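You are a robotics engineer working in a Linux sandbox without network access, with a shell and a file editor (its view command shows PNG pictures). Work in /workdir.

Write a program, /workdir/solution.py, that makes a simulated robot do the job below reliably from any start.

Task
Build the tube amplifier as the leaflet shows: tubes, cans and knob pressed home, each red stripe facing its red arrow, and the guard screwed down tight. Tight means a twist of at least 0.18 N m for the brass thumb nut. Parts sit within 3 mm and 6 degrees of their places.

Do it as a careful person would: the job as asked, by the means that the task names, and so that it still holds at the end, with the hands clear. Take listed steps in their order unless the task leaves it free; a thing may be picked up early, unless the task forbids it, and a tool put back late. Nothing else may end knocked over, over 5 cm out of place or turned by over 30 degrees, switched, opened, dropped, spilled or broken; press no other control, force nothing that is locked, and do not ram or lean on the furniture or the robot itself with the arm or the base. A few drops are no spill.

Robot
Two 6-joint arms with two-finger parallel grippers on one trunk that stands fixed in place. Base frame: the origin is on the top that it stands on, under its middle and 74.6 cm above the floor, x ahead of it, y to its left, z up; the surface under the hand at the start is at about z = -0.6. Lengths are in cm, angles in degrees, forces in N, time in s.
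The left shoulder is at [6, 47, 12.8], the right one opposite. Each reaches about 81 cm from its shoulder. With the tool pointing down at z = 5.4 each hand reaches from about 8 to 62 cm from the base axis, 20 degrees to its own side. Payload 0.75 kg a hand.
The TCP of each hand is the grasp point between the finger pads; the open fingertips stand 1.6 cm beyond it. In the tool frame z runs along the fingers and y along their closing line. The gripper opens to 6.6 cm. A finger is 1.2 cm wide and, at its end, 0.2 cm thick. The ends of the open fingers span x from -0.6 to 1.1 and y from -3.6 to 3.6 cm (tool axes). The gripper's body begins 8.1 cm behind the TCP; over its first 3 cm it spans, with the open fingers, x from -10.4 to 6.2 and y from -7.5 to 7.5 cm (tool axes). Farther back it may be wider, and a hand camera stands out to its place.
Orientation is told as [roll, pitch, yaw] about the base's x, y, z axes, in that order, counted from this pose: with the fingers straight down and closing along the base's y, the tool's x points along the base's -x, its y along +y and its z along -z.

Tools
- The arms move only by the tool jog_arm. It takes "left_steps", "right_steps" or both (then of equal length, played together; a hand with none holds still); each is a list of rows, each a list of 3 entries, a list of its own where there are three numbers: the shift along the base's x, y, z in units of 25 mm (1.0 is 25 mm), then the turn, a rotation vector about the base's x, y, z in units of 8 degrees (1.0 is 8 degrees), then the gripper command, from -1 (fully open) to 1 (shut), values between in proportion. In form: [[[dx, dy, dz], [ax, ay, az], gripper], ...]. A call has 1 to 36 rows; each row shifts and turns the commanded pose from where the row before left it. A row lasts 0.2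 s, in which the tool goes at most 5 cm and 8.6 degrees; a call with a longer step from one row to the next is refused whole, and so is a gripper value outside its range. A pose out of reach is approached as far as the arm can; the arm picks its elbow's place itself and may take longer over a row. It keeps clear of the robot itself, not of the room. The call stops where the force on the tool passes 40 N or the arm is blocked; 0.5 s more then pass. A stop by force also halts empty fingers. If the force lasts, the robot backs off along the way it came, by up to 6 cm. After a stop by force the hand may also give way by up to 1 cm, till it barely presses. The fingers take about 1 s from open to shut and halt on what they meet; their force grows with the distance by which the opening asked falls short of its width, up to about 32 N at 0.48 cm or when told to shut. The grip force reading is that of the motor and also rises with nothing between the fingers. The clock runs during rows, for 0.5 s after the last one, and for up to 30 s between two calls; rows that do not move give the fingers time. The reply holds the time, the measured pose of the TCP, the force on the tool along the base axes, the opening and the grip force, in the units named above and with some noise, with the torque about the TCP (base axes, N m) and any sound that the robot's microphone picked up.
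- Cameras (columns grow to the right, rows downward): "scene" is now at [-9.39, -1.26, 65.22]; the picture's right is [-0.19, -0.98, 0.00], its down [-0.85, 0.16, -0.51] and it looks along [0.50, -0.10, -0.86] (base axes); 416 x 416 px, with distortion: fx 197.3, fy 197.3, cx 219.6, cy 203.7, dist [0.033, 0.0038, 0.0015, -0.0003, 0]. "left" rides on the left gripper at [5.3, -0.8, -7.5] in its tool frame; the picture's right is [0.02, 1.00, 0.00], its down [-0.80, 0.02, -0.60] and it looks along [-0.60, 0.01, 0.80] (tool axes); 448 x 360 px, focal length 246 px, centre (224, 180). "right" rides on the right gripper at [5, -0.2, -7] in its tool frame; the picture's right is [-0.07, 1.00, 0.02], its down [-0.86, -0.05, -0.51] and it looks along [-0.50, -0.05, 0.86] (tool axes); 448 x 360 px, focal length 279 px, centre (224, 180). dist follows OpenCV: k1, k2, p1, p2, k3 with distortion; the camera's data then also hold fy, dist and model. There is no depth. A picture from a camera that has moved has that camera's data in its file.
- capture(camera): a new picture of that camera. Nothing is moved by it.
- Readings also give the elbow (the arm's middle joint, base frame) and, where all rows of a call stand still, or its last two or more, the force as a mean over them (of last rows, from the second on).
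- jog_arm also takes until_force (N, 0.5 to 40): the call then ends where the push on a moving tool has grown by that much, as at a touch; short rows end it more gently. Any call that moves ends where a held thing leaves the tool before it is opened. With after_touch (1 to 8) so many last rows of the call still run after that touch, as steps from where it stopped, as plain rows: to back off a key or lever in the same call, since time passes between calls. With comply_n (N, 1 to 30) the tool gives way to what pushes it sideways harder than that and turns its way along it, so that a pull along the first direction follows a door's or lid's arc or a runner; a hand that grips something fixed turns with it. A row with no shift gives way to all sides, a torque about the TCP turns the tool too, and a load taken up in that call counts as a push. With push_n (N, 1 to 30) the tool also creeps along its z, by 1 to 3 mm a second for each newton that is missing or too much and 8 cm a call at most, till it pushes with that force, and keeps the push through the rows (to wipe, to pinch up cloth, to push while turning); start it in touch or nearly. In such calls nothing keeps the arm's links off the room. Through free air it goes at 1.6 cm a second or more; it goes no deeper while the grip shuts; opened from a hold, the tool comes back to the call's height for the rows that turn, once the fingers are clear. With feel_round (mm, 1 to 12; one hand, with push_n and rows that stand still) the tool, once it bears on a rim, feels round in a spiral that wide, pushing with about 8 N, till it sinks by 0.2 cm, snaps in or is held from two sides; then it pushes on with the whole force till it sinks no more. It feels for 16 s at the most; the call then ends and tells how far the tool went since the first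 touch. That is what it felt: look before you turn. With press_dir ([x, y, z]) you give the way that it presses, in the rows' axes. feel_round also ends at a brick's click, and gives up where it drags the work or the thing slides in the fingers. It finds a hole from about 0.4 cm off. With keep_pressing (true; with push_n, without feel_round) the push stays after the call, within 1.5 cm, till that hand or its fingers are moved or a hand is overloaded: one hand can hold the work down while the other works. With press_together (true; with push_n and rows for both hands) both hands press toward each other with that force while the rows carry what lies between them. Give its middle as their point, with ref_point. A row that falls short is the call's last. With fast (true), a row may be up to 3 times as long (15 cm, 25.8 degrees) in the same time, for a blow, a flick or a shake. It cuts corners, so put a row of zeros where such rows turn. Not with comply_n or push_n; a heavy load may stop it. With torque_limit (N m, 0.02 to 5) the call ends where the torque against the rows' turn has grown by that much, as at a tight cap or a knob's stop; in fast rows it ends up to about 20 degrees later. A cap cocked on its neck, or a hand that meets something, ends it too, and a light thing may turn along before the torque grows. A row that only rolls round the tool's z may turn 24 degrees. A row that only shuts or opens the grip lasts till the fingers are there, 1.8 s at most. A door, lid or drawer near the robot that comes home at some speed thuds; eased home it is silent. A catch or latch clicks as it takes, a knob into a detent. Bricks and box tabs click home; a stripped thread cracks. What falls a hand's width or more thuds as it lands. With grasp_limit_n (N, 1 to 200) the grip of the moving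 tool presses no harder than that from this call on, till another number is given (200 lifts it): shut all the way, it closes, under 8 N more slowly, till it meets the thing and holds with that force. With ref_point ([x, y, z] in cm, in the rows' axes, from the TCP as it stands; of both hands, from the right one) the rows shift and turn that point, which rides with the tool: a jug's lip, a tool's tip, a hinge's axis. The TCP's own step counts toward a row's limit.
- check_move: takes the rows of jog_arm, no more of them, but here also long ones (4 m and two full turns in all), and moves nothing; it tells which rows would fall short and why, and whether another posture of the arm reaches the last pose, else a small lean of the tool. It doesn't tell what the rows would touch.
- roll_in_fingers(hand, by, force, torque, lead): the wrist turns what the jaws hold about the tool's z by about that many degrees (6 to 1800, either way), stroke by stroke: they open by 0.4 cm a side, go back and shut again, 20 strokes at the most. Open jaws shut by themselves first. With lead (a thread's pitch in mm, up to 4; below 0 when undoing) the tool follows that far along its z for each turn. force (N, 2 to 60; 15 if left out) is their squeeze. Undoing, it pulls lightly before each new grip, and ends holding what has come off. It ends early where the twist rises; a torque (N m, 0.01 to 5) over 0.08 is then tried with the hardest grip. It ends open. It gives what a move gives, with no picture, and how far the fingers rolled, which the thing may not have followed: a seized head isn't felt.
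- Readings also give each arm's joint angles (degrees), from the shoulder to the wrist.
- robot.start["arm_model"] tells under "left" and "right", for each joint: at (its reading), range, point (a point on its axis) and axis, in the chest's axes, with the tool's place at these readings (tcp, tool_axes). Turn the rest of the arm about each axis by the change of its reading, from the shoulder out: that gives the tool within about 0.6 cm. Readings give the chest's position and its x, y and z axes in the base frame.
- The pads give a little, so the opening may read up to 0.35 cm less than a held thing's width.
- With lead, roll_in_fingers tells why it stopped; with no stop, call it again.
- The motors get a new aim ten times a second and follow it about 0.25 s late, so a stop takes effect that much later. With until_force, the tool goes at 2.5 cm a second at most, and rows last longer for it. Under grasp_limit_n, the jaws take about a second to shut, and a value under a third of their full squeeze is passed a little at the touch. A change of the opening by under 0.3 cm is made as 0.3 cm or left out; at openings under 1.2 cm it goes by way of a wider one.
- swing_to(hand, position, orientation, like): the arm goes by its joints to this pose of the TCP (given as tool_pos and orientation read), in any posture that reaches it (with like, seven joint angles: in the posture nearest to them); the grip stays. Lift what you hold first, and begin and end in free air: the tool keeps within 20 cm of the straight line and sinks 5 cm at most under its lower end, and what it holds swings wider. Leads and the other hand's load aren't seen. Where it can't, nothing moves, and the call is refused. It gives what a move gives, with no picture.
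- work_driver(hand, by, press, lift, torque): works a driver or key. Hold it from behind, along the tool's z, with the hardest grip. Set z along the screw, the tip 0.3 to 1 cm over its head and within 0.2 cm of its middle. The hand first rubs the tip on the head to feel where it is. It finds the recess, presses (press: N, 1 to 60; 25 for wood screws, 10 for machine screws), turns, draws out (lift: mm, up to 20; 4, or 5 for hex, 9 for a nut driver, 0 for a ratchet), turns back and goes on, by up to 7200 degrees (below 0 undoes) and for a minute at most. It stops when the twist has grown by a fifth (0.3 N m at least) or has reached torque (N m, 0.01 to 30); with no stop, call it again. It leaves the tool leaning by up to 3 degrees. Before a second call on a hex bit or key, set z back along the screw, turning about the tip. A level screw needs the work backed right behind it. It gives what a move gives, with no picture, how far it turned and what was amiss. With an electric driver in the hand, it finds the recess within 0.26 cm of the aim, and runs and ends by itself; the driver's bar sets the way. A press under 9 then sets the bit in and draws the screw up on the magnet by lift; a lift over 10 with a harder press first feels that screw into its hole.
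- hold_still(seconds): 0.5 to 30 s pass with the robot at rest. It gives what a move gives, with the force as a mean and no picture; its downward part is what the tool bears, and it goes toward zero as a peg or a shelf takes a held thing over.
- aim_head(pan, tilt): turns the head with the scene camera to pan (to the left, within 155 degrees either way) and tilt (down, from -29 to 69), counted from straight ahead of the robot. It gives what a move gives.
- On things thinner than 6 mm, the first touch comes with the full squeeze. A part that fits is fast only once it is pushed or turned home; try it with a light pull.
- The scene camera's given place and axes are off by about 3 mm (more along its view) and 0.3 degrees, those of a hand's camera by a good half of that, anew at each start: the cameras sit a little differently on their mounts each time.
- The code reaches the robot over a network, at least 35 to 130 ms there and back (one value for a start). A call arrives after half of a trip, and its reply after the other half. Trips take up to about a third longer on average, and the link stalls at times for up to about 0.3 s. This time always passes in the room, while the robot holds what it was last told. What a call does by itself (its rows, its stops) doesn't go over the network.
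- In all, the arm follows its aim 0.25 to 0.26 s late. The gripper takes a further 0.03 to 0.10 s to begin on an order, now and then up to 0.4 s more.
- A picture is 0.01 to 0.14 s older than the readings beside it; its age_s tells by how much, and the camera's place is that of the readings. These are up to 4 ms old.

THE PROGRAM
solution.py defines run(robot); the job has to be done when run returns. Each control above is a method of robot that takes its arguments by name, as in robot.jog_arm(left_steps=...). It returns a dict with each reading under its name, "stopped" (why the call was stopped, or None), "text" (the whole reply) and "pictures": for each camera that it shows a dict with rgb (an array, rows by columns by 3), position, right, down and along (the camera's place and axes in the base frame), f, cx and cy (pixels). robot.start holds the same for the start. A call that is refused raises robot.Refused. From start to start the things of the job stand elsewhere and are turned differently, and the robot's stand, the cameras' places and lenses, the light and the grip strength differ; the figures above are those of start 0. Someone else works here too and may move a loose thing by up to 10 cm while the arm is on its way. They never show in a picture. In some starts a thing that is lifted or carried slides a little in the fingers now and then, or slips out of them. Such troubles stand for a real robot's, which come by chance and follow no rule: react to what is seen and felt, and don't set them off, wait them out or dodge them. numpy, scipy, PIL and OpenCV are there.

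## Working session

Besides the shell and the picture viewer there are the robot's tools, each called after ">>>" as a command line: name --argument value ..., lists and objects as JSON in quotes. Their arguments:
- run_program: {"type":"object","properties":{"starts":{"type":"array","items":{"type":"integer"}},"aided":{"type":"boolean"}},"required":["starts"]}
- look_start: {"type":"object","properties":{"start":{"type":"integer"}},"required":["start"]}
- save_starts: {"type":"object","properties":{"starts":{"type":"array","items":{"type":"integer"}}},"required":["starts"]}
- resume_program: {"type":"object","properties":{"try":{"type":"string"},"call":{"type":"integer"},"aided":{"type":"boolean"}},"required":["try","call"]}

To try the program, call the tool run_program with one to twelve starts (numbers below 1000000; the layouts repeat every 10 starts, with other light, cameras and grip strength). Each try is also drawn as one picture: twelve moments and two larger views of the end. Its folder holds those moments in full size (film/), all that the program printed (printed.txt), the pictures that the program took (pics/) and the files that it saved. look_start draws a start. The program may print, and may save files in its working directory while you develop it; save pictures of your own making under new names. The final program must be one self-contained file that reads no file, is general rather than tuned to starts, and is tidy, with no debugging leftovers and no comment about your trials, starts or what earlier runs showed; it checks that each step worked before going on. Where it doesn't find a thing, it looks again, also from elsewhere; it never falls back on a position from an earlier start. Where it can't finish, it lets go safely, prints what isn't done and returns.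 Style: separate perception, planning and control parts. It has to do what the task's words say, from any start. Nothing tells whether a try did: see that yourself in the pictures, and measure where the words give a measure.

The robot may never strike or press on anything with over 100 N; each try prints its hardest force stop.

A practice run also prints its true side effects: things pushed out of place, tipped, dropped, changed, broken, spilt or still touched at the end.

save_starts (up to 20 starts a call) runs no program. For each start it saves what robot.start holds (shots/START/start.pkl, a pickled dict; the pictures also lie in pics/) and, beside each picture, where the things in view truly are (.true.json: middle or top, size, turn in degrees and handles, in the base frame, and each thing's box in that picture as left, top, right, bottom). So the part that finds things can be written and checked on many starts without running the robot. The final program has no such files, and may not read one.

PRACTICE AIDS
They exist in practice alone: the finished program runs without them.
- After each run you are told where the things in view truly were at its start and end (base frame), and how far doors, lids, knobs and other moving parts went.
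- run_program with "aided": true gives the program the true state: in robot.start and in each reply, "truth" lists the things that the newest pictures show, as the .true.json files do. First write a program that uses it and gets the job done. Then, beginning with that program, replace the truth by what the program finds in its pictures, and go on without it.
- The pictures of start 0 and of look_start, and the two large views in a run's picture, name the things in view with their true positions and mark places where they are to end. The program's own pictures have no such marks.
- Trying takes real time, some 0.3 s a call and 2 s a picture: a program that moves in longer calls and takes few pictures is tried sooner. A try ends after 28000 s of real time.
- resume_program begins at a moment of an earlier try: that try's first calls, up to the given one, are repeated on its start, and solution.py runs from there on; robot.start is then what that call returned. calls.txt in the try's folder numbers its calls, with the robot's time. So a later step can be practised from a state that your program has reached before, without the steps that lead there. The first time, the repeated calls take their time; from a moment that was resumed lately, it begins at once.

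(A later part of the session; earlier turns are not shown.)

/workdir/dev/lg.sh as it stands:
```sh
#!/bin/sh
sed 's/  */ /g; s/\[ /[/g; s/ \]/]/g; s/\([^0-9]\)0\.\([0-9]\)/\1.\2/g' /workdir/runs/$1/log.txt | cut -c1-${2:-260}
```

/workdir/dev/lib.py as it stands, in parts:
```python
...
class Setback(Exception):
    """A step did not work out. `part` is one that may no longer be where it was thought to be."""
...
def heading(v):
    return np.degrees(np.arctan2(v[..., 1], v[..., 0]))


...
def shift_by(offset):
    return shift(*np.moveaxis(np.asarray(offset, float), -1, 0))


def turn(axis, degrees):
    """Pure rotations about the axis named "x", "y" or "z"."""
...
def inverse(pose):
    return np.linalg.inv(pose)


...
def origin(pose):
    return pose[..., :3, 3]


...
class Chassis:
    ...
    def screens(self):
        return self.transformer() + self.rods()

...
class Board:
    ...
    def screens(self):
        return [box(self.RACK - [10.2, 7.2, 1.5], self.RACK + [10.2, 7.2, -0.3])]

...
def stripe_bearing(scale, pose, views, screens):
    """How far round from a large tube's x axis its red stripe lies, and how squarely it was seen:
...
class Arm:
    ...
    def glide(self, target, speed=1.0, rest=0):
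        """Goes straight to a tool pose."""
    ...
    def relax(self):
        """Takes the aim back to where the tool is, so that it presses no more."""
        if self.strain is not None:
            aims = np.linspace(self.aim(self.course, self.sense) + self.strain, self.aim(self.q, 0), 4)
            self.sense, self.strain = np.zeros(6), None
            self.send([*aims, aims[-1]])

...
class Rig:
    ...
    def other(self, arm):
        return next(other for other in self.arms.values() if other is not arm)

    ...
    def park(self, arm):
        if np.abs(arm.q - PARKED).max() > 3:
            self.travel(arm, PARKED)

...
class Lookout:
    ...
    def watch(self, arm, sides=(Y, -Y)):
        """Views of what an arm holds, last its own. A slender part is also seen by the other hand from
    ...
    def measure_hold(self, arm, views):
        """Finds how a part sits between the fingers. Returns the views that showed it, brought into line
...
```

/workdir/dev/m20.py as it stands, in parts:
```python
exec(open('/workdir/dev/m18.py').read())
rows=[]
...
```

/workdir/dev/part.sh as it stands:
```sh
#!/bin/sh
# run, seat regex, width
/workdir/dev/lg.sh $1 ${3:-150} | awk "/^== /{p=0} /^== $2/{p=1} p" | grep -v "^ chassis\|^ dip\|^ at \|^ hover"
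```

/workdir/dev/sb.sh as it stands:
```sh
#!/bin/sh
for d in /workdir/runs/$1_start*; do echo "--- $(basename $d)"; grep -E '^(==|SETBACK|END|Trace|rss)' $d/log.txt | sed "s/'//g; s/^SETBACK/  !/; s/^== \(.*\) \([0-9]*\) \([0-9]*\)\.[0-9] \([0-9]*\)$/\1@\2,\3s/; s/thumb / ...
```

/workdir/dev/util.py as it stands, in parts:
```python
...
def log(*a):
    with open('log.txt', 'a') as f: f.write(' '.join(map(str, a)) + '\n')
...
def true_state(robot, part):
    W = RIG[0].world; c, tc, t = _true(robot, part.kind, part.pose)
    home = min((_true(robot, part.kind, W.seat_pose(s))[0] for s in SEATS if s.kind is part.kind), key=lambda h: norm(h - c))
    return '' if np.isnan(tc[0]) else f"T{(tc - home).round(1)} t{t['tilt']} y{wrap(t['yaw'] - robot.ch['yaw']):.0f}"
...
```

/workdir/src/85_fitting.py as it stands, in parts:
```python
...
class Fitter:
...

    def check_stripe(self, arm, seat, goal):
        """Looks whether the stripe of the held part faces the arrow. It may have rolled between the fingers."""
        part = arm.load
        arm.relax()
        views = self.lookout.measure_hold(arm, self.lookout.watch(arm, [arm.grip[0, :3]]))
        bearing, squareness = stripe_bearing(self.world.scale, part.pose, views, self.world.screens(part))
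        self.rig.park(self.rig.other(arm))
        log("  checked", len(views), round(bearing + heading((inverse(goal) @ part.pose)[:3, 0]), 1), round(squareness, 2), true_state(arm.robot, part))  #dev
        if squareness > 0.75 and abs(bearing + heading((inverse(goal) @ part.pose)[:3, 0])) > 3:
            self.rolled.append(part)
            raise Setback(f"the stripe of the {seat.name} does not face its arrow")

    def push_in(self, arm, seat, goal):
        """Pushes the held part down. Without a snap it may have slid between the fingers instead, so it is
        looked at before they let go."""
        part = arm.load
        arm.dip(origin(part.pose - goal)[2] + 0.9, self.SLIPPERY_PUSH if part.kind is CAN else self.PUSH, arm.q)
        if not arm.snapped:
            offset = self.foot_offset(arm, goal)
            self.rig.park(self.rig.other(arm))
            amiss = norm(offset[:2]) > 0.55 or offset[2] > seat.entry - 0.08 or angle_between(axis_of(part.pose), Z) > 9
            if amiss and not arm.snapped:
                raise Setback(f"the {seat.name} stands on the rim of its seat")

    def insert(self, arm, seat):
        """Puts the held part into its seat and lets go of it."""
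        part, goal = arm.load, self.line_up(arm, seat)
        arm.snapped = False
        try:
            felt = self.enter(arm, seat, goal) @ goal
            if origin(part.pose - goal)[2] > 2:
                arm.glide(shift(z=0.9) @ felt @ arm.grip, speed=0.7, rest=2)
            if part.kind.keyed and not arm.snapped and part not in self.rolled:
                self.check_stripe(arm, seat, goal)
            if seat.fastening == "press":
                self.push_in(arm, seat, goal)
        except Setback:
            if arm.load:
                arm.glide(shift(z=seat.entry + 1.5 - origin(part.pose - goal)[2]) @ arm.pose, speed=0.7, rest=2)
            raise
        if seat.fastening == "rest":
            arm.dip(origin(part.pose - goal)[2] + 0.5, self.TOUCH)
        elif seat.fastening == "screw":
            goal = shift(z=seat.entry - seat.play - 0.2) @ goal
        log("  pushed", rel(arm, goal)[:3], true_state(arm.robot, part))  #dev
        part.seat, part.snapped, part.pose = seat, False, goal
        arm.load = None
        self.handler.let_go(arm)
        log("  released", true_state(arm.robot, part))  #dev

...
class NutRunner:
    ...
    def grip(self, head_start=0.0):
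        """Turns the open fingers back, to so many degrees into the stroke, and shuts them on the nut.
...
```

>>> run_program --starts '[83,76,71,80,82,84,85,86,87,88,89,93]' --aided true

```text
start 83: the program ran to its end; ended at 2818 s after 1542 calls; force stops 0; side effects: none; picture: runs/033_start83/film.png
truly, at the start (base frame, cm): amplifier chassis middle [37.6, 17.2, 8.7], turned -92.0 degrees; guard pillar middle [40.2, -2.8, 5.5], turned 65.0 degrees; guard pillar middle [43.8, -11.2, 5.5], turned -150.0 degrees; tube guard middle [22.9, -8.1, 2.0], turned 88.0 degrees; large vacuum tube middle [43.7, 54.0, 1.9], turned -40.0 degrees; large vacuum tube middle [45.5, 43.7, 1.9], turned 22.0 degrees; small vacuum tube middle [21.6, 24.9, 1.4], turned -79.0 degrees; small vacuum tube middle [17.3, 56.2, 0.5], turned 149.0 degrees; capacitor can middle [39.8, 32.8, 1.6], turned -24.0 degrees; capacitor can middle [20.1, 20.5, 1.6], turned -100.0 degrees; brass thumb nut middle [15.6, -8.4, 0.2], turned 134.0 degrees; brass thumb nut middle [14.1, 7.7, 0.2], turned -42.0 degrees; volume knob middle [16.1, 31.7, 0.3], turned -7.0 degrees; duster middle [26.3, -38.4, 0.9], its own corners [[20.6, -36.1, 0.7], [20.9, -44.2, -0.5], [34.7, -32.1, -0.5], [29.7, -24.7, -0.3]], 32% lying open; amplifier project board middle [34.7, 17.3, 0.9], turned -92.0 degrees; amplifier leaflet middle [65.5, 37.1, 11.8], turned -93.0 degrees
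truly, at the end (base frame, cm): amplifier chassis middle [36.9, 17.6, 8.7], turned -97.0 degrees; guard pillar middle [37.7, 28.1, 10.4], turned -55.0 degrees; guard pillar middle [35.2, 7.2, 10.4], turned 180.0 degrees; tube guard middle [36.4, 17.6, 15.7], turned 83.0 degrees; large vacuum tube middle [36.1, 14.9, 9.6], turned -95.0 degrees; large vacuum tube middle [36.8, 20.4, 9.6], turned -97.0 degrees; small vacuum tube middle [37.3, 24.6, 8.5], turned -25.0 degrees; small vacuum tube middle [35.6, 10.7, 8.5], turned -21.0 degrees; brass thumb nut middle [35.2, 7.2, 16.7], turned -61.0 degrees; brass thumb nut middle [37.7, 28.1, 16.7], turned -166.0 degrees; volume knob middle [31.1, 18.3, 6.5], turned 15.0 degrees; duster middle [26.3, -38.4, 0.9], its own corners [[20.6, -36.1, 0.7], [20.9, -44.2, -0.5], [34.7, -32.1, -0.5], [29.7, -24.7, -0.3]], 32% lying open; purple band t-shirt middle [32.0, 77.0, 3.8], its own corners (two of the hem, then the upper outer ends) [[19.0, 77.5, 0.0], [32.9, 79.4, -0.4], [21.2, 65.2, -0.5], [24.4, 83.7, -0.5]], the middle of its top edge [44.7, 73.6, -0.1], 13% lying open; amplifier project board middle [34.7, 17.3, 0.9], turned -92.0 degrees; amplifier leaflet middle [65.5, 37.1, 11.8], turned -93.0 degrees

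start 76: the program ran to its end; ended at 3173 s after 1680 calls; force stops 0; side effects: none; picture: runs/033_start76/film.png
truly, at the start (base frame, cm): amplifier chassis middle [44.0, 18.8, 9.0], turned -77.0 degrees; guard pillar middle [45.8, -5.1, 5.8], turned -138.0 degrees; guard pillar middle [43.5, -11.1, 5.8], turned 70.0 degrees; tube guard middle [23.8, -7.9, 2.4], turned -94.0 degrees; large vacuum tube middle [45.7, 42.5, 2.3], turned 171.0 degrees; large vacuum tube middle [51.6, 38.1, 2.3], turned -28.0 degrees; small vacuum tube middle [23.4, 37.7, 0.8], turned -167.0 degrees; small vacuum tube middle [18.1, 56.7, 0.8], turned -14.0 degrees; capacitor can middle [49.2, 50.1, 2.0], turned 66.0 degrees; capacitor can middle [23.2, 59.2, 1.0], turned 112.0 degrees; brass thumb nut middle [19.3, -8.6, 1.6], turned -132.0 degrees; brass thumb nut middle [24.0, 14.4, 1.6], turned -154.0 degrees; volume knob middle [19.7, 36.8, 0.7], turned -107.0 degrees; duster middle [25.6, -39.5, 1.3], its own corners [[20.1, -36.7, 1.1], [19.7, -44.9, -0.1], [34.4, -34.0, -0.1], [30.1, -26.2, 0.1]], 32% lying open; amplifier project board middle [38.5, 15.2, 1.3], turned -99.0 degrees; purple band t-shirt middle [41.0, 75.0, 4.2], its own corners (two of the hem, then the upper outer ends) [[28.0, 76.7, 0.3], [42.0, 77.3, 0.0], [29.2, 64.1, -0.1], [33.9, 82.3, -0.1]], the middle of its top edge [53.3, 70.5, 0.3], 13% lying open
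truly, at the end (base frame, cm): amplifier chassis middle [43.9, 18.6, 9.0], turned -80.0 degrees; guard pillar middle [41.6, 28.7, 10.6], turned 142.0 degrees; guard pillar middle [45.3, 8.4, 10.6], turned 32.0 degrees; tube guard middle [43.4, 18.5, 15.8], turned -80.0 degrees; large vacuum tube middle [43.9, 15.9, 9.9], turned -79.0 degrees; large vacuum tube middle [42.9, 21.2, 9.9], turned -80.0 degrees; small vacuum tube middle [44.7, 11.8, 8.7], turned 95.0 degrees; small vacuum tube middle [42.2, 25.3, 8.7], turned -56.0 degrees; capacitor can middle [50.3, 11.5, 8.5], turned -165.0 degrees; capacitor can middle [47.3, 27.6, 8.5], turned -159.0 degrees; brass thumb nut middle [45.3, 8.4, 16.8], turned 90.0 degrees; brass thumb nut middle [41.6, 28.7, 16.8], turned -39.0 degrees; volume knob middle [38.2, 17.6, 6.8], turned -96.0 degrees; duster middle [25.6, -39.5, 1.3], its own corners [[20.1, -36.7, 1.1], [19.7, -44.9, -0.1], [34.4, -34.0, -0.1], [30.1, -26.2, 0.1]], 32% lying open; purple band t-shirt middle [41.0, 75.0, 4.2], its own corners (two of the hem, then the upper outer ends) [[28.0, 76.6, 0.4], [42.0, 77.3, 0.0], [29.2, 64.1, -0.1], [33.9, 82.3, -0.1]], the middle of its top edge [53.3, 70.5, 0.3], 13% lying open; amplifier project board middle [38.5, 15.2, 1.3], turned -99.0 degrees

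start 71: the program ran to its end; ended at 3578 s after 1911 calls; force stops 0; side effects: none; picture: runs/033_start71/film.png
truly, at the start (base frame, cm): amplifier chassis middle [37.2, 10.9, 9.0], turned 156.0 degrees; guard pillar middle [41.0, -14.2, 5.7], turned 109.0 degrees; guard pillar middle [45.6, -18.6, 5.7], turned -167.0 degrees; tube guard middle [23.6, -18.2, 2.2], turned 90.0 degrees; large vacuum tube middle [42.3, 25.3, 2.1], turned 79.0 degrees; large vacuum tube middle [40.3, 43.5, 2.1], turned -29.0 degrees; small vacuum tube middle [14.5, 30.4, 0.6], turned 51.0 degrees; small vacuum tube middle [23.8, 23.6, 1.6], turned -83.0 degrees; capacitor can middle [38.5, 36.8, 1.8], turned -142.0 degrees; capacitor can middle [15.6, 25.8, 0.7], turned 139.0 degrees; brass thumb nut middle [14.9, -22.4, 0.3], turned -30.0 degrees; brass thumb nut middle [31.4, -19.8, 1.3], turned -70.0 degrees; volume knob middle [13.3, 10.2, 0.4], turned 10.0 degrees; duster middle [28.4, -47.8, 1.0], its own corners [[22.7, -45.7, 0.7], [23.2, -53.9, -0.4], [36.5, -41.2, -0.4], [31.3, -34.0, -0.2]], 32% lying open; amplifier project board middle [34.6, 8.2, 1.0], turned -90.0 degrees; amplifier leaflet middle [63.8, 24.4, 13.5], turned -91.0 degrees
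truly, at the end (base frame, cm): amplifier chassis middle [37.3, 11.2, 9.0], turned 157.0 degrees; guard pillar middle [27.6, 16.0, 10.7], turned 168.0 degrees; guard pillar middle [47.3, 7.3, 10.7], turned 166.0 degrees; tube guard middle [37.4, 11.7, 16.1], turned 156.0 degrees; large vacuum tube middle [40.0, 10.5, 9.9], turned 156.0 degrees; large vacuum tube middle [34.9, 12.8, 9.9], turned 159.0 degrees; small vacuum tube middle [44.1, 8.8, 8.8], turned 55.0 degrees; small vacuum tube middle [30.9, 14.5, 8.8], turned -62.0 degrees; capacitor can middle [43.0, 3.1, 8.5], turned -131.0 degrees; capacitor can middle [27.5, 9.8, 8.4], turned -154.0 degrees; brass thumb nut middle [27.6, 15.9, 17.2], turned -48.0 degrees; brass thumb nut middle [47.4, 7.4, 17.2], turned -157.0 degrees; volume knob middle [39.7, 16.7, 6.7], turned 20.0 degrees; duster middle [28.4, -47.8, 1.0], its own corners [[22.7, -45.7, 0.7], [23.2, -53.9, -0.4], [36.5, -41.2, -0.4], [31.3, -34.0, -0.2]], 32% lying open; purple band t-shirt middle [29.4, 67.7, 3.9], its own corners (two of the hem, then the upper outer ends) [[16.4, 67.8, 0.0], [30.2, 70.2, -0.3], [19.2, 55.5, -0.4], [21.5, 74.1, -0.4]], the middle of its top edge [42.3, 64.8, 0.0], 13% lying open

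start 80: the program ran to its end; ended at 2817 s after 1564 calls; force stops 0; side effects: none; picture: runs/033_start80/film.png
truly, at the start (base frame, cm): amplifier chassis middle [41.1, -12.3, 8.8], turned 102.0 degrees; guard pillar middle [47.3, -33.2, 5.5], turned -23.0 degrees; guard pillar middle [49.8, -38.2, 5.5], turned 105.0 degrees; tube guard middle [28.2, -37.3, 2.0], turned 92.0 degrees; large vacuum tube middle [45.4, 13.1, 1.9], turned 160.0 degrees; large vacuum tube middle [41.4, 25.6, 1.9], turned -1.0 degrees; small vacuum tube middle [23.5, 0.7, 1.4], turned -48.0 degrees; small vacuum tube middle [18.9, 14.1, 0.4], turned 175.0 degrees; capacitor can middle [48.6, 7.9, 1.6], turned 26.0 degrees; capacitor can middle [24.8, -8.6, 1.6], turned 79.0 degrees; brass thumb nut middle [24.0, -43.5, 1.2], turned -147.0 degrees; brass thumb nut middle [20.5, -14.8, 0.2], turned -1.0 degrees; volume knob middle [15.7, 18.8, 0.3], turned 43.0 degrees; purple band t-shirt middle [30.9, 48.5, 3.8], its own corners (two of the hem, then the upper outer ends) [[17.9, 48.1, -0.1], [31.6, 51.0, -0.4], [21.1, 35.9, -0.5], [22.8, 54.6, -0.5]], the middle of its top edge [43.9, 46.1, -0.1], 13% lying open; amplifier project board middle [38.1, -10.8, 0.9], turned -88.0 degrees
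truly, at the end (base frame, cm): amplifier chassis middle [39.6, -12.1, 8.8], turned 107.0 degrees; guard pillar middle [37.0, -1.8, 10.5], turned -93.0 degrees; guard pillar middle [43.2, -22.2, 10.5], turned 102.0 degrees; tube guard middle [40.1, -12.0, 15.8], turned 107.0 degrees; large vacuum tube middle [39.3, -9.3, 9.7], turned 106.0 degrees; large vacuum tube middle [40.9, -14.6, 9.7], turned 107.0 degrees; small vacuum tube middle [42.1, -18.8, 8.6], turned 156.0 degrees; small vacuum tube middle [38.0, -5.2, 8.6], turned -171.0 degrees; capacitor can middle [32.2, -5.6, 8.3], turned -59.0 degrees; capacitor can middle [37.1, -21.7, 8.3], turned 136.0 degrees; brass thumb nut middle [43.2, -22.2, 16.9], turned 100.0 degrees; brass thumb nut middle [36.9, -1.8, 16.9], turned -69.0 degrees; volume knob middle [45.3, -10.4, 6.5], turned 106.0 degrees; purple band t-shirt middle [30.9, 48.5, 3.8], its own corners (two of the hem, then the upper outer ends) [[17.9, 48.1, -0.1], [31.6, 51.0, -0.4], [21.1, 35.9, -0.5], [22.8, 54.6, -0.5]], the middle of its top edge [43.9, 46.1, -0.1], 13% lying open; duster middle [33.9, -66.9, 0.9], its own corners [[28.1, -65.1, 0.6], [29.0, -73.2, -0.5], [41.8, -60.1, -0.5], [36.3, -53.1, -0.3]], 32% lying open

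start 82: the program ran to its end; ended at 3440 s after 1821 calls; force stops 1, the hardest at 40 N; side effects: none; picture: runs/033_start82/film.png
truly, at the start (base frame, cm): amplifier chassis middle [40.1, 6.2, 8.4], turned -95.0 degrees; guard pillar middle [42.8, -17.5, 5.3], turned 75.0 degrees; guard pillar middle [41.1, -22.3, 5.3], turned 106.0 degrees; tube guard middle [24.6, -18.4, 2.1], turned 86.0 degrees; large vacuum tube middle [44.3, 28.0, 1.9], turned -92.0 degrees; large vacuum tube middle [47.9, 36.8, 1.9], turned 128.0 degrees; small vacuum tube middle [20.5, 18.2, 0.8], turned -106.0 degrees; small vacuum tube middle [26.8, 18.9, 1.5], turned -173.0 degrees; capacitor can middle [42.2, 23.6, 1.7], turned -29.0 degrees; capacitor can middle [19.6, 26.8, 0.8], turned 109.0 degrees; brass thumb nut middle [15.3, 0.1, 0.3], turned 156.0 degrees; brass thumb nut middle [26.1, 1.9, 1.3], turned 43.0 degrees; volume knob middle [22.0, 6.0, 1.4], turned -142.0 degrees; amplifier project board middle [37.0, 5.2, 1.0], turned -95.0 degrees; amplifier leaflet middle [68.5, 19.3, 12.7], turned -95.0 degrees; purple band t-shirt middle [36.8, 64.9, 4.0], its own corners (two of the hem, then the upper outer ends) [[23.8, 66.1, 0.0], [37.8, 67.3, -0.2], [25.5, 53.6, -0.3], [29.5, 72.0, -0.3]], the middle of its top edge [49.3, 61.0, 0.1], 13% lying open
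truly, at the end (base frame, cm): amplifier chassis middle [38.3, 5.4, 8.4], turned -103.0 degrees; guard pillar middle [40.1, 15.3, 10.0], turned 8.0 degrees; guard pillar middle [35.6, -4.2, 10.0], turned 92.0 degrees; tube guard middle [37.9, 5.6, 15.0], turned 77.0 degrees; large vacuum tube middle [38.5, 8.0, 9.3], turned -103.0 degrees; large vacuum tube middle [37.3, 3.0, 9.3], turned -108.0 degrees; small vacuum tube middle [36.4, -1.0, 8.2], turned 133.0 degrees; small vacuum tube middle [39.4, 12.0, 8.2], turned 136.0 degrees; capacitor can middle [41.3, -3.3, 7.9], turned -85.0 degrees; capacitor can middle [44.8, 12.0, 7.9], turned 21.0 degrees; brass thumb nut middle [35.7, -4.2, 16.0], turned -78.0 degrees; brass thumb nut middle [40.1, 15.2, 16.0], turned 96.0 degrees; volume knob middle [32.9, 6.6, 6.3], turned -58.0 degrees; duster middle [26.3, -50.0, 1.1], its own corners [[20.7, -47.5, 0.8], [20.6, -55.7, -0.3], [34.8, -44.2, -0.3], [30.2, -36.6, -0.2]], 32% lying open; purple band t-shirt middle [36.8, 64.9, 4.0], its own corners (two of the hem, then the upper outer ends) [[23.8, 66.1, 0.0], [37.8, 67.3, -0.2], [25.5, 53.6, -0.3], [29.5, 72.0, -0.3]], the middle of its top edge [49.3, 61.0, 0.1], 13% lying open

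start 84: the program ran to its end; ended at 3543 s after 1928 calls; force stops 0; side effects: none; picture: runs/033_start84/film.png
truly, at the start (base frame, cm): amplifier chassis middle [40.2, 12.2, 8.4], turned -85.0 degrees; guard pillar middle [45.1, -14.6, 5.2], turned -15.0 degrees; guard pillar middle [43.5, -21.6, 5.2], turned -178.0 degrees; tube guard middle [26.5, -17.4, 1.8], turned 88.0 degrees; large vacuum tube middle [43.9, 31.0, 1.7], turned 31.0 degrees; large vacuum tube middle [41.0, 47.1, 1.6], turned 131.0 degrees; small vacuum tube middle [17.2, 19.8, 0.3], turned -140.0 degrees; small vacuum tube middle [15.2, 28.8, 0.3], turned -14.0 degrees; capacitor can middle [46.4, 35.9, 1.5], turned -68.0 degrees; capacitor can middle [18.1, 15.4, 0.5], turned -1.0 degrees; brass thumb nut middle [38.2, -28.1, 1.0], turned -40.0 degrees; brass thumb nut middle [32.1, -20.4, 1.0], turned 139.0 degrees; volume knob middle [24.0, 10.1, 1.1], turned 81.0 degrees; duster middle [30.9, -48.2, 0.8], its own corners [[25.2, -46.2, 0.5], [25.8, -54.3, -0.6], [39.0, -41.7, -0.6], [33.7, -34.5, -0.5]], 32% lying open; amplifier project board middle [36.9, 7.7, 0.7], turned -90.0 degrees; amplifier leaflet middle [66.2, 25.9, 13.0], turned -90.0 degrees
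truly, at the end (base frame, cm): amplifier chassis middle [39.6, 12.3, 8.4], turned -87.0 degrees; guard pillar middle [38.5, 22.6, 10.0], turned -63.0 degrees; guard pillar middle [39.7, 2.0, 10.0], turned 160.0 degrees; tube guard middle [39.1, 12.2, 15.2], turned 93.0 degrees; large vacuum tube middle [39.2, 9.6, 9.3], turned -87.0 degrees; large vacuum tube middle [38.9, 15.0, 9.3], turned -87.0 degrees; small vacuum tube middle [39.5, 5.4, 8.2], turned 128.0 degrees; small vacuum tube middle [38.7, 19.2, 8.2], turned -175.0 degrees; capacitor can middle [45.0, 4.5, 7.9], turned 33.0 degrees; brass thumb nut middle [38.5, 22.6, 16.2], turned -147.0 degrees; brass thumb nut middle [39.7, 2.0, 16.2], turned -104.0 degrees; volume knob middle [33.8, 12.0, 6.2], turned 171.0 degrees; duster middle [30.9, -48.2, 0.8], its own corners [[25.2, -46.2, 0.5], [25.8, -54.3, -0.6], [39.0, -41.7, -0.6], [33.7, -34.5, -0.5]], 32% lying open; purple band t-shirt middle [31.6, 67.2, 3.7], its own corners (two of the hem, then the upper outer ends) [[18.5, 67.3, -0.3], [32.4, 69.7, -0.5], [21.4, 55.0, -0.6], [23.7, 73.6, -0.6]], the middle of its top edge [44.4, 64.4, -0.2], 13% lying open

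start 85: the program ran to its end; ended at 3916 s after 2439 calls; force stops 0; side effects: none; picture: runs/033_start85/film.png
truly, at the start (base frame, cm): amplifier chassis middle [40.8, -8.7, 8.7], turned -86.0 degrees; guard pillar middle [46.5, -27.9, 5.4], turned -93.0 degrees; guard pillar middle [45.2, -37.8, 5.4], turned -92.0 degrees; tube guard middle [26.3, -33.8, 1.9], turned 90.0 degrees; large vacuum tube middle [43.8, 29.1, 1.8], turned -81.0 degrees; large vacuum tube middle [48.2, 13.2, 1.8], turned 85.0 degrees; small vacuum tube middle [19.0, 6.4, 0.8], turned -86.0 degrees; small vacuum tube middle [17.0, -9.4, 0.3], turned -76.0 degrees; capacitor can middle [42.9, 21.7, 1.5], turned 48.0 degrees; capacitor can middle [24.9, -9.3, 1.5], turned -101.0 degrees; brass thumb nut middle [17.9, -15.1, 0.1], turned -152.0 degrees; brass thumb nut middle [35.1, -40.6, 1.1], turned 2.0 degrees; volume knob middle [18.3, 3.1, 0.2], turned -13.0 degrees; amplifier project board middle [37.5, -7.8, 0.8], turned -90.0 degrees; duster middle [31.1, -63.7, 0.8], its own corners [[25.3, -61.6, 0.5], [25.9, -69.7, -0.7], [39.2, -57.2, -0.7], [34.0, -49.9, -0.5]], 32% lying open; amplifier leaflet middle [66.5, 11.6, 13.3], turned -89.0 degrees
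truly, at the end (base frame, cm): amplifier chassis middle [41.0, -8.8, 8.7], turned -86.0 degrees; guard pillar middle [41.1, -19.5, 10.4], turned -89.0 degrees; guard pillar middle [39.8, 1.9, 10.4], turned 168.0 degrees; tube guard middle [40.5, -8.7, 15.8], turned 94.0 degrees; large vacuum tube middle [40.3, -6.0, 9.7], turned -86.0 degrees; large vacuum tube middle [40.6, -11.6, 9.7], turned -86.0 degrees; small vacuum tube middle [40.9, -15.9, 8.5], turned 20.0 degrees; small vacuum tube middle [40.0, -1.7, 8.5], turned 2.0 degrees; capacitor can middle [45.6, 0.0, 8.2], turned -23.0 degrees; capacitor can middle [46.7, -16.8, 8.2], turned 172.0 degrees; brass thumb nut middle [16.5, 0.0, 0.1], turned -2.0 degrees; brass thumb nut middle [35.1, -40.7, 1.1], turned 2.0 degrees; volume knob middle [35.0, -9.2, 6.4], turned -40.0 degrees; purple band t-shirt middle [32.6, 51.8, 3.6], its own corners (two of the hem, then the upper outer ends) [[19.6, 51.9, -0.3], [33.4, 54.2, -0.6], [22.3, 39.6, -0.6], [24.8, 58.3, -0.6]], the middle of its top edge [45.5, 48.8, -0.2], 13% lying open; duster middle [31.1, -63.7, 0.8], its own corners [[25.3, -61.6, 0.5], [25.9, -69.7, -0.7], [39.2, -57.2, -0.7], [34.0, -49.9, -0.5]], 32% lying open

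start 86: the program ran to its end; ended at 3040 s after 1585 calls; force stops 0; side effects: none; picture: runs/033_start86/film.png
truly, at the start (base frame, cm): amplifier chassis middle [44.0, 18.8, 9.0], turned -77.0 degrees; guard pillar middle [45.8, -5.1, 5.8], turned -138.0 degrees; guard pillar middle [43.5, -11.1, 5.8], turned 70.0 degrees; tube guard middle [23.8, -7.9, 2.4], turned -94.0 degrees; large vacuum tube middle [45.7, 42.5, 2.3], turned 171.0 degrees; large vacuum tube middle [51.6, 38.1, 2.3], turned -28.0 degrees; small vacuum tube middle [23.4, 37.7, 0.8], turned -167.0 degrees; small vacuum tube middle [18.1, 56.7, 0.8], turned -14.0 degrees; capacitor can middle [49.2, 50.1, 2.0], turned 66.0 degrees; capacitor can middle [23.2, 59.2, 1.0], turned 112.0 degrees; brass thumb nut middle [19.3, -8.6, 1.6], turned -132.0 degrees; brass thumb nut middle [24.0, 14.4, 1.6], turned -154.0 degrees; volume knob middle [19.7, 36.8, 0.7], turned -107.0 degrees; duster middle [25.6, -39.5, 1.3], its own corners [[20.1, -36.7, 1.1], [19.7, -44.9, -0.1], [34.4, -34.0, -0.1], [30.1, -26.2, 0.1]], 32% lying open; amplifier project board middle [38.5, 15.2, 1.3], turned -99.0 degrees; amplifier leaflet middle [69.8, 29.8, 13.6], turned -97.0 degrees
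truly, at the end (base frame, cm): amplifier chassis middle [43.5, 18.6, 9.0], turned -81.0 degrees; guard pillar middle [41.4, 28.7, 10.6], turned 141.0 degrees; guard pillar middle [44.6, 8.3, 10.6], turned 30.0 degrees; tube guard middle [43.0, 18.5, 15.8], turned -81.0 degrees; large vacuum tube middle [43.5, 15.9, 9.9], turned -81.0 degrees; large vacuum tube middle [42.6, 21.2, 9.9], turned -80.0 degrees; small vacuum tube middle [44.1, 11.7, 8.7], turned -88.0 degrees; small vacuum tube middle [41.9, 25.3, 8.7], turned -163.0 degrees; capacitor can middle [47.1, 27.4, 8.4], turned 11.0 degrees; capacitor can middle [49.7, 11.3, 8.5], turned -175.0 degrees; brass thumb nut middle [44.7, 8.3, 16.8], turned 144.0 degrees; brass thumb nut middle [41.4, 28.8, 16.8], turned 70.0 degrees; volume knob middle [37.8, 17.7, 6.8], turned -98.0 degrees; duster middle [25.6, -39.5, 1.3], its own corners [[20.1, -36.7, 1.1], [19.7, -44.9, -0.1], [34.4, -34.0, -0.1], [30.1, -26.2, 0.1]], 32% lying open; purple band t-shirt middle [41.0, 75.0, 4.2], its own corners (two of the hem, then the upper outer ends) [[28.0, 76.7, 0.3], [42.0, 77.3, 0.0], [29.2, 64.1, -0.1], [33.9, 82.3, -0.1]], the middle of its top edge [53.3, 70.5, 0.3], 13% lying open; amplifier project board middle [38.5, 15.2, 1.3], turned -99.0 degrees

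start 87: the program ran to its end; ended at 3131 s after 1677 calls; force stops 1, the hardest at 40 N; side effects: none; picture: runs/033_start87/film.png
truly, at the start (base frame, cm): amplifier chassis middle [39.6, 7.5, 8.4], turned -88.0 degrees; guard pillar middle [46.5, -17.7, 5.3], turned -43.0 degrees; guard pillar middle [44.4, -21.4, 5.3], turned 165.0 degrees; tube guard middle [27.7, -18.6, 2.0], turned 91.0 degrees; large vacuum tube middle [44.7, 42.8, 1.8], turned -6.0 degrees; large vacuum tube middle [36.8, 31.6, 5.0], turned 45.0 degrees; small vacuum tube middle [12.0, 24.5, 0.5], turned 2.0 degrees; small vacuum tube middle [21.3, 5.5, 1.0], turned -142.0 degrees; capacitor can middle [44.2, 32.2, 1.6], turned -136.0 degrees; capacitor can middle [18.9, 9.8, 0.7], turned -129.0 degrees; brass thumb nut middle [18.4, -23.3, 0.3], turned 5.0 degrees; brass thumb nut middle [20.6, -5.0, 0.3], turned -40.0 degrees; volume knob middle [22.5, 41.9, 0.9], turned -41.0 degrees; duster middle [31.5, -50.3, 1.0], its own corners [[25.8, -48.2, 0.7], [26.3, -56.4, -0.4], [39.7, -43.8, -0.4], [34.5, -36.6, -0.2]], 32% lying open; purple band t-shirt middle [33.9, 65.1, 3.9], its own corners (two of the hem, then the upper outer ends) [[20.8, 65.3, 0.0], [34.7, 67.6, -0.3], [23.4, 53.0, -0.4], [26.0, 71.7, -0.4]], the middle of its top edge [46.7, 62.1, 0.0], 13% lying open; amplifier leaflet middle [68.2, 25.0, 12.7], turned -91.0 degrees
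truly, at the end (base frame, cm): amplifier chassis middle [39.1, 7.5, 8.4], turned -90.0 degrees; guard pillar middle [38.6, -2.6, 9.9], turned -40.0 degrees; guard pillar middle [38.5, 17.6, 9.9], turned 166.0 degrees; tube guard middle [38.6, 7.4, 15.0], turned 90.0 degrees; large vacuum tube middle [38.6, 4.9, 9.3], turned -88.0 degrees; large vacuum tube middle [38.6, 10.1, 9.3], turned -93.0 degrees; small vacuum tube middle [38.6, 0.8, 8.1], turned -101.0 degrees; small vacuum tube middle [38.5, 14.2, 8.1], turned 11.0 degrees; capacitor can middle [44.0, -0.4, 7.9], turned 79.0 degrees; capacitor can middle [43.8, 15.5, 7.9], turned -63.0 degrees; brass thumb nut middle [38.7, -2.5, 16.0], turned -84.0 degrees; brass thumb nut middle [38.5, 17.6, 16.0], turned -43.0 degrees; volume knob middle [33.5, 7.5, 6.2], turned 103.0 degrees; duster middle [31.5, -50.3, 1.0], its own corners [[25.8, -48.2, 0.7], [26.3, -56.4, -0.4], [39.7, -43.8, -0.4], [34.5, -36.6, -0.2]], 32% lying open; purple band t-shirt middle [33.9, 65.1, 3.9], its own corners (two of the hem, then the upper outer ends) [[20.8, 65.3, 0.0], [34.7, 67.6, -0.3], [23.4, 53.0, -0.4], [26.0, 71.7, -0.4]], the middle of its top edge [46.7, 62.1, 0.0], 13% lying open

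start 88: the program ran to its end; ended at 3583 s after 2015 calls; force stops 1, the hardest at 40 N; side effects: none; picture: runs/033_start88/film.png
truly, at the start (base frame, cm): amplifier chassis middle [42.5, 6.3, 8.8], turned 104.0 degrees; guard pillar middle [48.2, -17.3, 5.6], turned -92.0 degrees; guard pillar middle [46.4, -23.6, 5.6], turned 92.0 degrees; tube guard middle [28.3, -23.7, 2.2], turned 93.0 degrees; large vacuum tube middle [40.4, 28.4, 2.1], turned 159.0 degrees; large vacuum tube middle [42.6, 36.8, 2.1], turned 171.0 degrees; small vacuum tube middle [23.8, 16.1, 1.6], turned -112.0 degrees; small vacuum tube middle [19.1, 20.6, 1.1], turned -32.0 degrees; capacitor can middle [34.7, 22.7, 3.8], turned -25.0 degrees; capacitor can middle [17.2, 34.5, 0.8], turned -110.0 degrees; brass thumb nut middle [39.9, -18.0, 1.3], turned 167.0 degrees; brass thumb nut middle [33.2, -33.5, 1.3], turned 33.0 degrees; volume knob middle [15.4, 25.6, 0.5], turned -108.0 degrees; duster middle [34.3, -53.7, 1.1], its own corners [[28.4, -51.9, 0.8], [29.4, -60.0, -0.3], [42.0, -46.8, -0.3], [36.4, -39.8, -0.2]], 32% lying open; amplifier project board middle [37.7, 2.5, 1.1], turned -87.0 degrees; amplifier leaflet middle [66.6, 17.4, 12.7], turned -89.0 degrees
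truly, at the end (base frame, cm): amplifier chassis middle [41.7, 5.6, 8.8], turned 99.0 degrees; guard pillar middle [40.7, 16.1, 10.4], turned 82.0 degrees; guard pillar middle [43.8, -4.6, 10.4], turned 70.0 degrees; tube guard middle [42.2, 5.6, 15.7], turned 98.0 degrees; large vacuum tube middle [41.8, 8.4, 9.7], turned 98.0 degrees; large vacuum tube middle [42.6, 3.0, 9.7], turned 99.0 degrees; small vacuum tube middle [43.2, -1.2, 8.6], turned 148.0 degrees; small vacuum tube middle [41.2, 12.6, 8.6], turned -159.0 degrees; capacitor can middle [38.0, -3.3, 8.3], turned -32.0 degrees; capacitor can middle [35.5, 13.0, 8.3], turned -142.0 degrees; brass thumb nut middle [40.7, 16.0, 16.7], turned -172.0 degrees; brass thumb nut middle [43.8, -4.6, 16.7], turned -133.0 degrees; volume knob middle [47.5, 6.5, 6.6], turned -40.0 degrees; purple band t-shirt middle [29.6, 61.7, 4.0], its own corners (two of the hem, then the upper outer ends) [[16.6, 61.1, 0.0], [30.3, 64.2, -0.2], [19.9, 49.0, -0.3], [21.4, 67.7, -0.3]], the middle of its top edge [42.6, 59.4, 0.1], 13% lying open; duster middle [34.3, -53.7, 1.1], its own corners [[28.4, -51.9, 0.8], [29.4, -60.0, -0.3], [42.0, -46.8, -0.3], [36.4, -39.8, -0.2]], 32% lying open

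start 89: the program ran to its end; ended at 3293 s after 1739 calls; force stops 0; side effects: none; picture: runs/033_start89/film.png
truly, at the start (base frame, cm): amplifier chassis middle [39.0, -3.4, 8.7], turned -91.0 degrees; guard pillar middle [44.2, -22.4, 5.6], turned 106.0 degrees; guard pillar middle [39.4, -28.9, 5.6], turned 22.0 degrees; tube guard middle [23.5, -26.3, 2.4], turned 62.0 degrees; large vacuum tube middle [36.9, 11.3, 2.2], turned -99.0 degrees; large vacuum tube middle [39.5, 25.4, 2.2], turned 173.0 degrees; small vacuum tube middle [22.9, 7.2, 1.8], turned -15.0 degrees; small vacuum tube middle [17.0, 6.5, 0.9], turned -78.0 degrees; capacitor can middle [43.3, 16.7, 2.0], turned 149.0 degrees; capacitor can middle [18.5, 24.7, 1.1], turned -165.0 degrees; brass thumb nut middle [27.4, -32.4, 1.6], turned 9.0 degrees; brass thumb nut middle [12.8, -29.9, 0.6], turned 105.0 degrees; volume knob middle [16.5, 15.3, 0.7], turned -159.0 degrees; amplifier project board middle [35.1, -2.0, 1.3], turned -93.0 degrees; amplifier leaflet middle [63.9, 13.3, 12.6], turned -95.0 degrees
truly, at the end (base frame, cm): amplifier chassis middle [38.3, -2.5, 8.7], turned -89.0 degrees; guard pillar middle [38.0, -12.5, 10.3], turned 120.0 degrees; guard pillar middle [37.6, 7.5, 10.3], turned -78.0 degrees; tube guard middle [37.9, -2.5, 15.3], turned 91.0 degrees; large vacuum tube middle [37.9, -5.1, 9.6], turned -89.0 degrees; large vacuum tube middle [37.8, 0.1, 9.6], turned -89.0 degrees; small vacuum tube middle [37.7, 4.2, 8.5], turned -9.0 degrees; small vacuum tube middle [38.0, -9.1, 8.5], turned 3.0 degrees; capacitor can middle [43.0, 5.5, 8.2], turned 155.0 degrees; brass thumb nut middle [37.6, 7.5, 16.3], turned -117.0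 degrees; brass thumb nut middle [38.1, -12.5, 16.3], turned -1.0 degrees; volume knob middle [32.8, -2.6, 6.6], turned 35.0 degrees; purple band t-shirt middle [31.8, 56.8, 4.2], its own corners (two of the hem, then the upper outer ends) [[18.8, 57.4, 0.3], [32.7, 59.2, 0.1], [21.0, 45.0, 0.0], [24.2, 63.6, 0.0]], the middle of its top edge [44.5, 53.3, 0.4], 13% lying open; duster middle [25.5, -58.5, 1.4], its own corners [[19.8, -56.2, 1.1], [20.0, -64.4, -0.1], [33.8, -52.3, -0.1], [28.9, -44.9, 0.1]], 32% lying open

start 93: the program ran to its end; ended at 2946 s after 1622 calls; force stops 0; side effects: none; picture: runs/033_start93/film.png
truly, at the start (base frame, cm): amplifier chassis middle [37.6, 17.2, 8.7], turned -92.0 degrees; guard pillar middle [40.2, -2.8, 5.5], turned 65.0 degrees; guard pillar middle [43.8, -11.2, 5.5], turned -150.0 degrees; tube guard middle [22.9, -8.1, 2.0], turned 88.0 degrees; large vacuum tube middle [43.7, 54.0, 1.9], turned -40.0 degrees; large vacuum tube middle [45.5, 43.7, 1.9], turned 22.0 degrees; small vacuum tube middle [21.6, 24.9, 1.4], turned -79.0 degrees; small vacuum tube middle [17.3, 56.2, 0.5], turned 149.0 degrees; capacitor can middle [39.8, 32.8, 1.6], turned -24.0 degrees; capacitor can middle [20.1, 20.5, 1.6], turned -100.0 degrees; brass thumb nut middle [15.6, -8.4, 0.2], turned 134.0 degrees; brass thumb nut middle [14.1, 7.7, 0.2], turned -42.0 degrees; volume knob middle [16.1, 31.7, 0.3], turned -7.0 degrees; duster middle [26.3, -38.4, 0.9], its own corners [[20.6, -36.1, 0.7], [20.9, -44.2, -0.5], [34.7, -32.1, -0.5], [29.7, -24.7, -0.3]], 32% lying open; amplifier project board middle [34.7, 17.3, 0.9], turned -92.0 degrees; amplifier leaflet middle [65.5, 37.1, 11.8], turned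 -93.0 degrees
truly, at the end (base frame, cm): amplifier chassis middle [37.3, 17.3, 8.7], turned -94.0 degrees; guard pillar middle [37.7, 27.9, 10.4], turned -52.0 degrees; guard pillar middle [36.0, 6.9, 10.4], turned -165.0 degrees; tube guard middle [36.8, 17.4, 15.7], turned 85.0 degrees; large vacuum tube middle [36.6, 14.6, 9.6], turned -95.0 degrees; large vacuum tube middle [37.0, 20.1, 9.6], turned -94.0 degrees; small vacuum tube middle [37.4, 24.4, 8.5], turned 142.0 degrees; small vacuum tube middle [36.3, 10.4, 8.5], turned -15.0 degrees; capacitor can middle [41.7, 8.7, 8.2], turned -151.0 degrees; brass thumb nut middle [36.0, 6.9, 16.7], turned -38.0 degrees; brass thumb nut middle [37.6, 27.9, 16.7], turned -144.0 degrees; volume knob middle [31.5, 17.8, 6.5], turned 18.0 degrees; duster middle [26.3, -38.4, 0.9], its own corners [[20.6, -36.1, 0.7], [20.9, -44.2, -0.5], [34.7, -32.1, -0.5], [29.7, -24.7, -0.3]], 32% lying open; purple band t-shirt middle [32.0, 77.0, 3.8], its own corners (two of the hem, then the upper outer ends) [[19.0, 77.5, 0.0], [32.9, 79.4, -0.4], [21.2, 65.2, -0.5], [24.4, 83.7, -0.5]], the middle of its top edge [44.7, 73.6, -0.1], 13% lying open; amplifier project board middle [34.7, 17.3, 0.9], turned -92.0 degrees; amplifier leaflet middle [65.5, 37.1, 11.8], turned -93.0 degrees
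```

```bash
cd /workdir && sh dev/sb.sh 033 | grep -- "---\|  !" | cut -c1-150; grep -H "checked" runs/033_*/log.txt | sed 's/runs.033_start//; s/.log.txt: *checked//; s/T\[.*\]//' | tr '\n' '|'; echo; sh dev/part.sh 033_start85 "nut.*V1" 130 | grep -v "check\|chassis" | head -24
```

```text
--- 033_start71
--- 033_start76
--- 033_start80
--- 033_start82
--- 033_start83
--- 033_start84
--- 033_start85
  ! 1247 122 the fingers did not shut on the nut V1 [secure, screw_down, screw_down, run_down, grip]
  ! 1517 134 the nut V1 did not go in [insert, enter]
  ! 1766 144 the nut V1 did not go in [insert, enter]
  ! 1989 151 the nut V1 did not go in [insert, enter]
  ! 2222 161 the nut V1 did not go in [insert, enter]
  ! 2427 168 the nut V1 did not go in [insert, enter]
--- 033_start86
--- 033_start87
  ! 316 30 the large has slipped from the left hand [bring, pick_up, glide, follow, send, read]
  ! 864 102 the knob has slipped from the left hand [bring, pick_up, glide, follow, send, read]
--- 033_start88
--- 033_start89
  ! 1168 148 the nut has slipped from the left hand [insert, line_up, reach, travel, follow, send, read]
--- 033_start93
71 2 -0.2 0.73  t0 y-1|71 1 -0.4 1.0  t1 y1|76 2 -0.3 0.88  t1 y-1|76 2 0.2 0.99  t1 y0|80 2 -25.5 0.04  t1 y0|80 2 0.8 0.66  t1 y-1|82 1 0.1 0.91  t1 y0|82 1 -6.4 0.56  t1 y-6|83 2 -0.7 1.0  t1 y-1|83 2 1.4 0.92  t0 y1|84 2 0.7 0.97  t1 y0|84 2 -0.4 0.96  t0 y0|85 2 1.4 0.88  t0 y0|85 2 0.8 1.0  t1 y0|86 2 -0.0 0.88  t0 y0|86 2 -0.1 0.99  t1 y-1|87 2 -2.9 0.92  t1 y-3|87 2 1.7 1.0  t0 y1|88 2 1.8 0.7  t1 y0|88 2 0.1 0.0  t1 y0|89 1 0.1 0.94  t1 y0|89 2 0.7 0.95  t1 y0|93 2 -0.7 0.92  t1 y-1|93 2 -0.9 0.71  t1 y-1|
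```

```bash
cd /workdir && python3 - <<'EOF'
import sys
sys.path.insert(0,'/workdir/dev'); from ed import *
cut('src/85_fitting.py','    def check_stripe(','    def push_in(','''    def face_arrow(self, arm, seat, goal):
        """Looks whether the stripe of the held part faces the arrow, since it may have rolled between the
        fingers. A small error is turned out; a large one has the stripe read anew, once."""
        part = arm.load
        arm.relax()
        views = self.lookout.measure_hold(arm, self.lookout.watch(arm, [arm.grip[0, :3]]))
        bearing, squareness = stripe_bearing(self.world.scale, part.pose, views, self.world.screens(part))
        error = bearing + heading((inverse(goal) @ part.pose)[:3, 0]) if squareness > 0.45 else 0.0
        self.rig.park(self.rig.other(arm))
        log("  checked", len(views), round(error, 1), round(squareness, 2), true_state(arm.robot, part))  #dev
        if abs(error) > 8 and part not in self.rolled:
            self.rolled.append(part)
            raise Setback(f"the stripe of the {seat.name} does not face its arrow")
        if 2 < abs(error) < 12:
            foot = shift_by(origin(part.pose))
            arm.glide(foot @ turn("z", -0.7 * error) @ inverse(foot) @ arm.pose, speed=0.5, rest=3)

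''')
sub('src/85_fitting.py','''            if part.kind.keyed and not arm.snapped and part not in self.rolled:
                self.check_stripe(arm, seat, goal)''','''            if part.kind.keyed and not arm.snapped:
                self.face_arrow(arm, seat, goal)''')
EOF
awk '/^== thumb/{p=1} p' runs/033_start85/log.txt | grep -v "check\|chassis" | head -60 | cut -c1-165
```

```text
== thumb nut by V1 1164 1991.2 113
  confirm 0.94 [ 0.04 -0.05 -0.07] 4
  pick 1.9 left 9@[-0.1,0.1,1.4] 4.6 [ 18.29 -14.83  -0.83]
  take: off [ 0.02 -0.01  0.02  0.02  0.   -0.02] 0.93
  at [ 0.06 -0.11  0.1   0.14 -0.03  0.06]
  shut 2.5 28.2
    hold 156 [ 0. -0. -0.  0.  0. -0.] 0.02 0.02 1 err [ 0.1 -0.1  0.1  1.8] [ 0.1 -0.1  0.1  1.8]
  seating cost 1.0
    hold 157 [ 0.  0.  0. -0.  0. -0.] 0.0 0.0 1 err [-0.   0.   0.  -2.9] [-0.   0.   0.  -2.9]
  hover T[-0.6 -0.2  1.9] t3 y-77
    dip 0:35/0 0:53/0 0:82/0 0:82/0 0:82/0 2:83/0 2:83/0 6:84/0  i 3 [  9. -11.  22.]
  rim [-0.54 -0.31  1.02] T[-0.5 -0.4  1.1] t3 y-77
  hover T[0.1 0.  1.6] t3 y-77
    dip 0:8/0 0:42/0 0:61/0 0:88/0 0:115/0  i 0 [-7.  8. -1.]
  felt True [ 0.04 -0.05  0.42] T[ 0.1 -0.1  0.5] t0 y-77
  pushed [ 0.04 -0.05 -0.08] T[ 0.1 -0.1  0.5] t0 y-77
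  released T[0.1 0.  0.5] t0 y-78
  screw left 105.0 6 [53. 43. 32.  0. 99. 49.]
    nut [ 0.03  0.   -0.01] 0.47 38 [ 0.08 -0.04  0.49]
    nut [ 0.03  0.05 -0.01] 0.36 33 [0.12 0.01 0.49]
    turn 0.02 aside 0.11 [-0.01 -0.05 -0.04] [-0.09  0.1   0.12] [-0.04  0.06 -0.5 ] [ 0.1 -0.2 -0.8 -0.1  0.6] T[0.3 0.1 1.2] t5 y172
   # 1234 jog_arm 2121.5 heard: thud
    nut [ 0.01 -0.03 -0.  ] 0.16 38 [ 0.12 -0.03  0.47]
SETBACK 1247 122 the fingers did not shut on the thumb nut by V1 ['secure', 'screw_down', 'screw_down', 'run_down', 'grip']
  confirm 0.0 [0.31 0.3  0.12] 4
  search [(1.14, [35.4, -40.3, 0.2]), (0.68, [43.1, 7.0, 0.2])]
  confirm 0.91 [ 0.01 -0.02  0.01] 1
  pick 1.6 left 9@[-0.0,0.1,1.4] 4.6 [43.09  7.03  0.23]
  take: off [-0.   -0.   -0.   -0.01 -0.01  0.  ] 0.53
  at [-0.04 -0.02  0.08 -0.02  0.03 -0.02]
  shut 2.46 27.6
    hold 170 [ 0.  0.  0. -0. -0.  0.] 0.0 0.0 1 err [   0.     0.    -0.1 -178.8] [   0.     0.    -0.1 -178.8]
  seating cost 1.5
    hold 171 [ 0.  0.  0.  0. -0. -0.] 0.0 0.0 1 err [   0.     0.    -0.1 -179.3] [   0.     0.    -0.1 -179.3]
  hover T[-0.6 -0.2  1.9] t180 y-121
    dip 0:51/0 0:76/0 1:76/0 4:79/0 5:79/0 7:79/0  i 1 [ 8. -9. 18.]
  rim [-0.6  -0.2   1.11] T[-0.5 -0.3  1.1] t180 y-121
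  hover T[ 0.1 -0.1  1.6] t180 y-121
    dip 0:6/0 0:34/0 0:56/0 0:56/0 1:56/0 5:56/0 3:55/0 6:55/0 7:56/0  i 2 [ 1. -2. 17.]
  felt False [ 0.17 -0.18  1.12] T[ 0.2 -0.3  1.1] t180 y-121
  hover T[0.2 0.  1.5] t179 y-121
    dip 0:4/0 0:47/0 0:46/0 0:47/0 4:48/0 4:48/0 7:48/0  i 2 [ 7. -8. 20.]
  felt False [ 0.21 -0.05  1.11] T[ 0.3 -0.1  1.1] t180 y-121
  hover T[-0.   0.2  1.5] t180 y-121
    dip 0:38/0 1:38/0 0:37/0 2:37/0 6:38/0 5:37/0 6:38/0  i 3 [-13.  15.   5.]
  felt False [-0.05  0.18  1.13] T[-0.   0.1  1.1] t179 y-121
  hover T[-0.  -0.1  1.7] t180 y-121
    dip 0:13/0 0:26/0 1:39/0 0:65/0 3:66/0 6:66/0 6:66/0  i 3 [-4.  7.  6.]
  felt False [ 0.05 -0.18  1.11] T[ 0.1 -0.2  1.1] t179 y-121
    hold 172 [0. 0. 0. 0. 0. 0.] 0.0 0.06 1 err [   0.    -0.    -0.  -178.2] [   0.    -0.    -0.  -178.2]
  hover T[-0.   0.   1.6] t180 y-121
    dip 0:4/0 0:47/0 2:46/0 5:47/0 6:48/0  i 1 [ 4. -5. 11.]
  felt False [-0.1   0.03  1.11] T[-0.   0.   1.1] t179 y-121
  hover T[-0.  -0.1  1.6] t180 y-121
    dip 0:9/0 2:44/0 0:54/0 1:53/0 4:55/0 8:54/0  i 0 [-12.  14.   1.]
  felt False [ 0.16 -0.24  1.12] T[ 0.2 -0.3  1.1] t180 y-121
  hover T[-0.  -0.1  1.5] t180 y-121
    dip 0:18/0 1:34/0 1:45/0 3:45/0 6:45/0  i 1 [-5.  6.  8.]
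  felt False [-0.05 -0.13  1.11] T[-0.  -0.2  1.1] t179 y-121
  hover T[0.1 0.  1.6] t180 y-121
```

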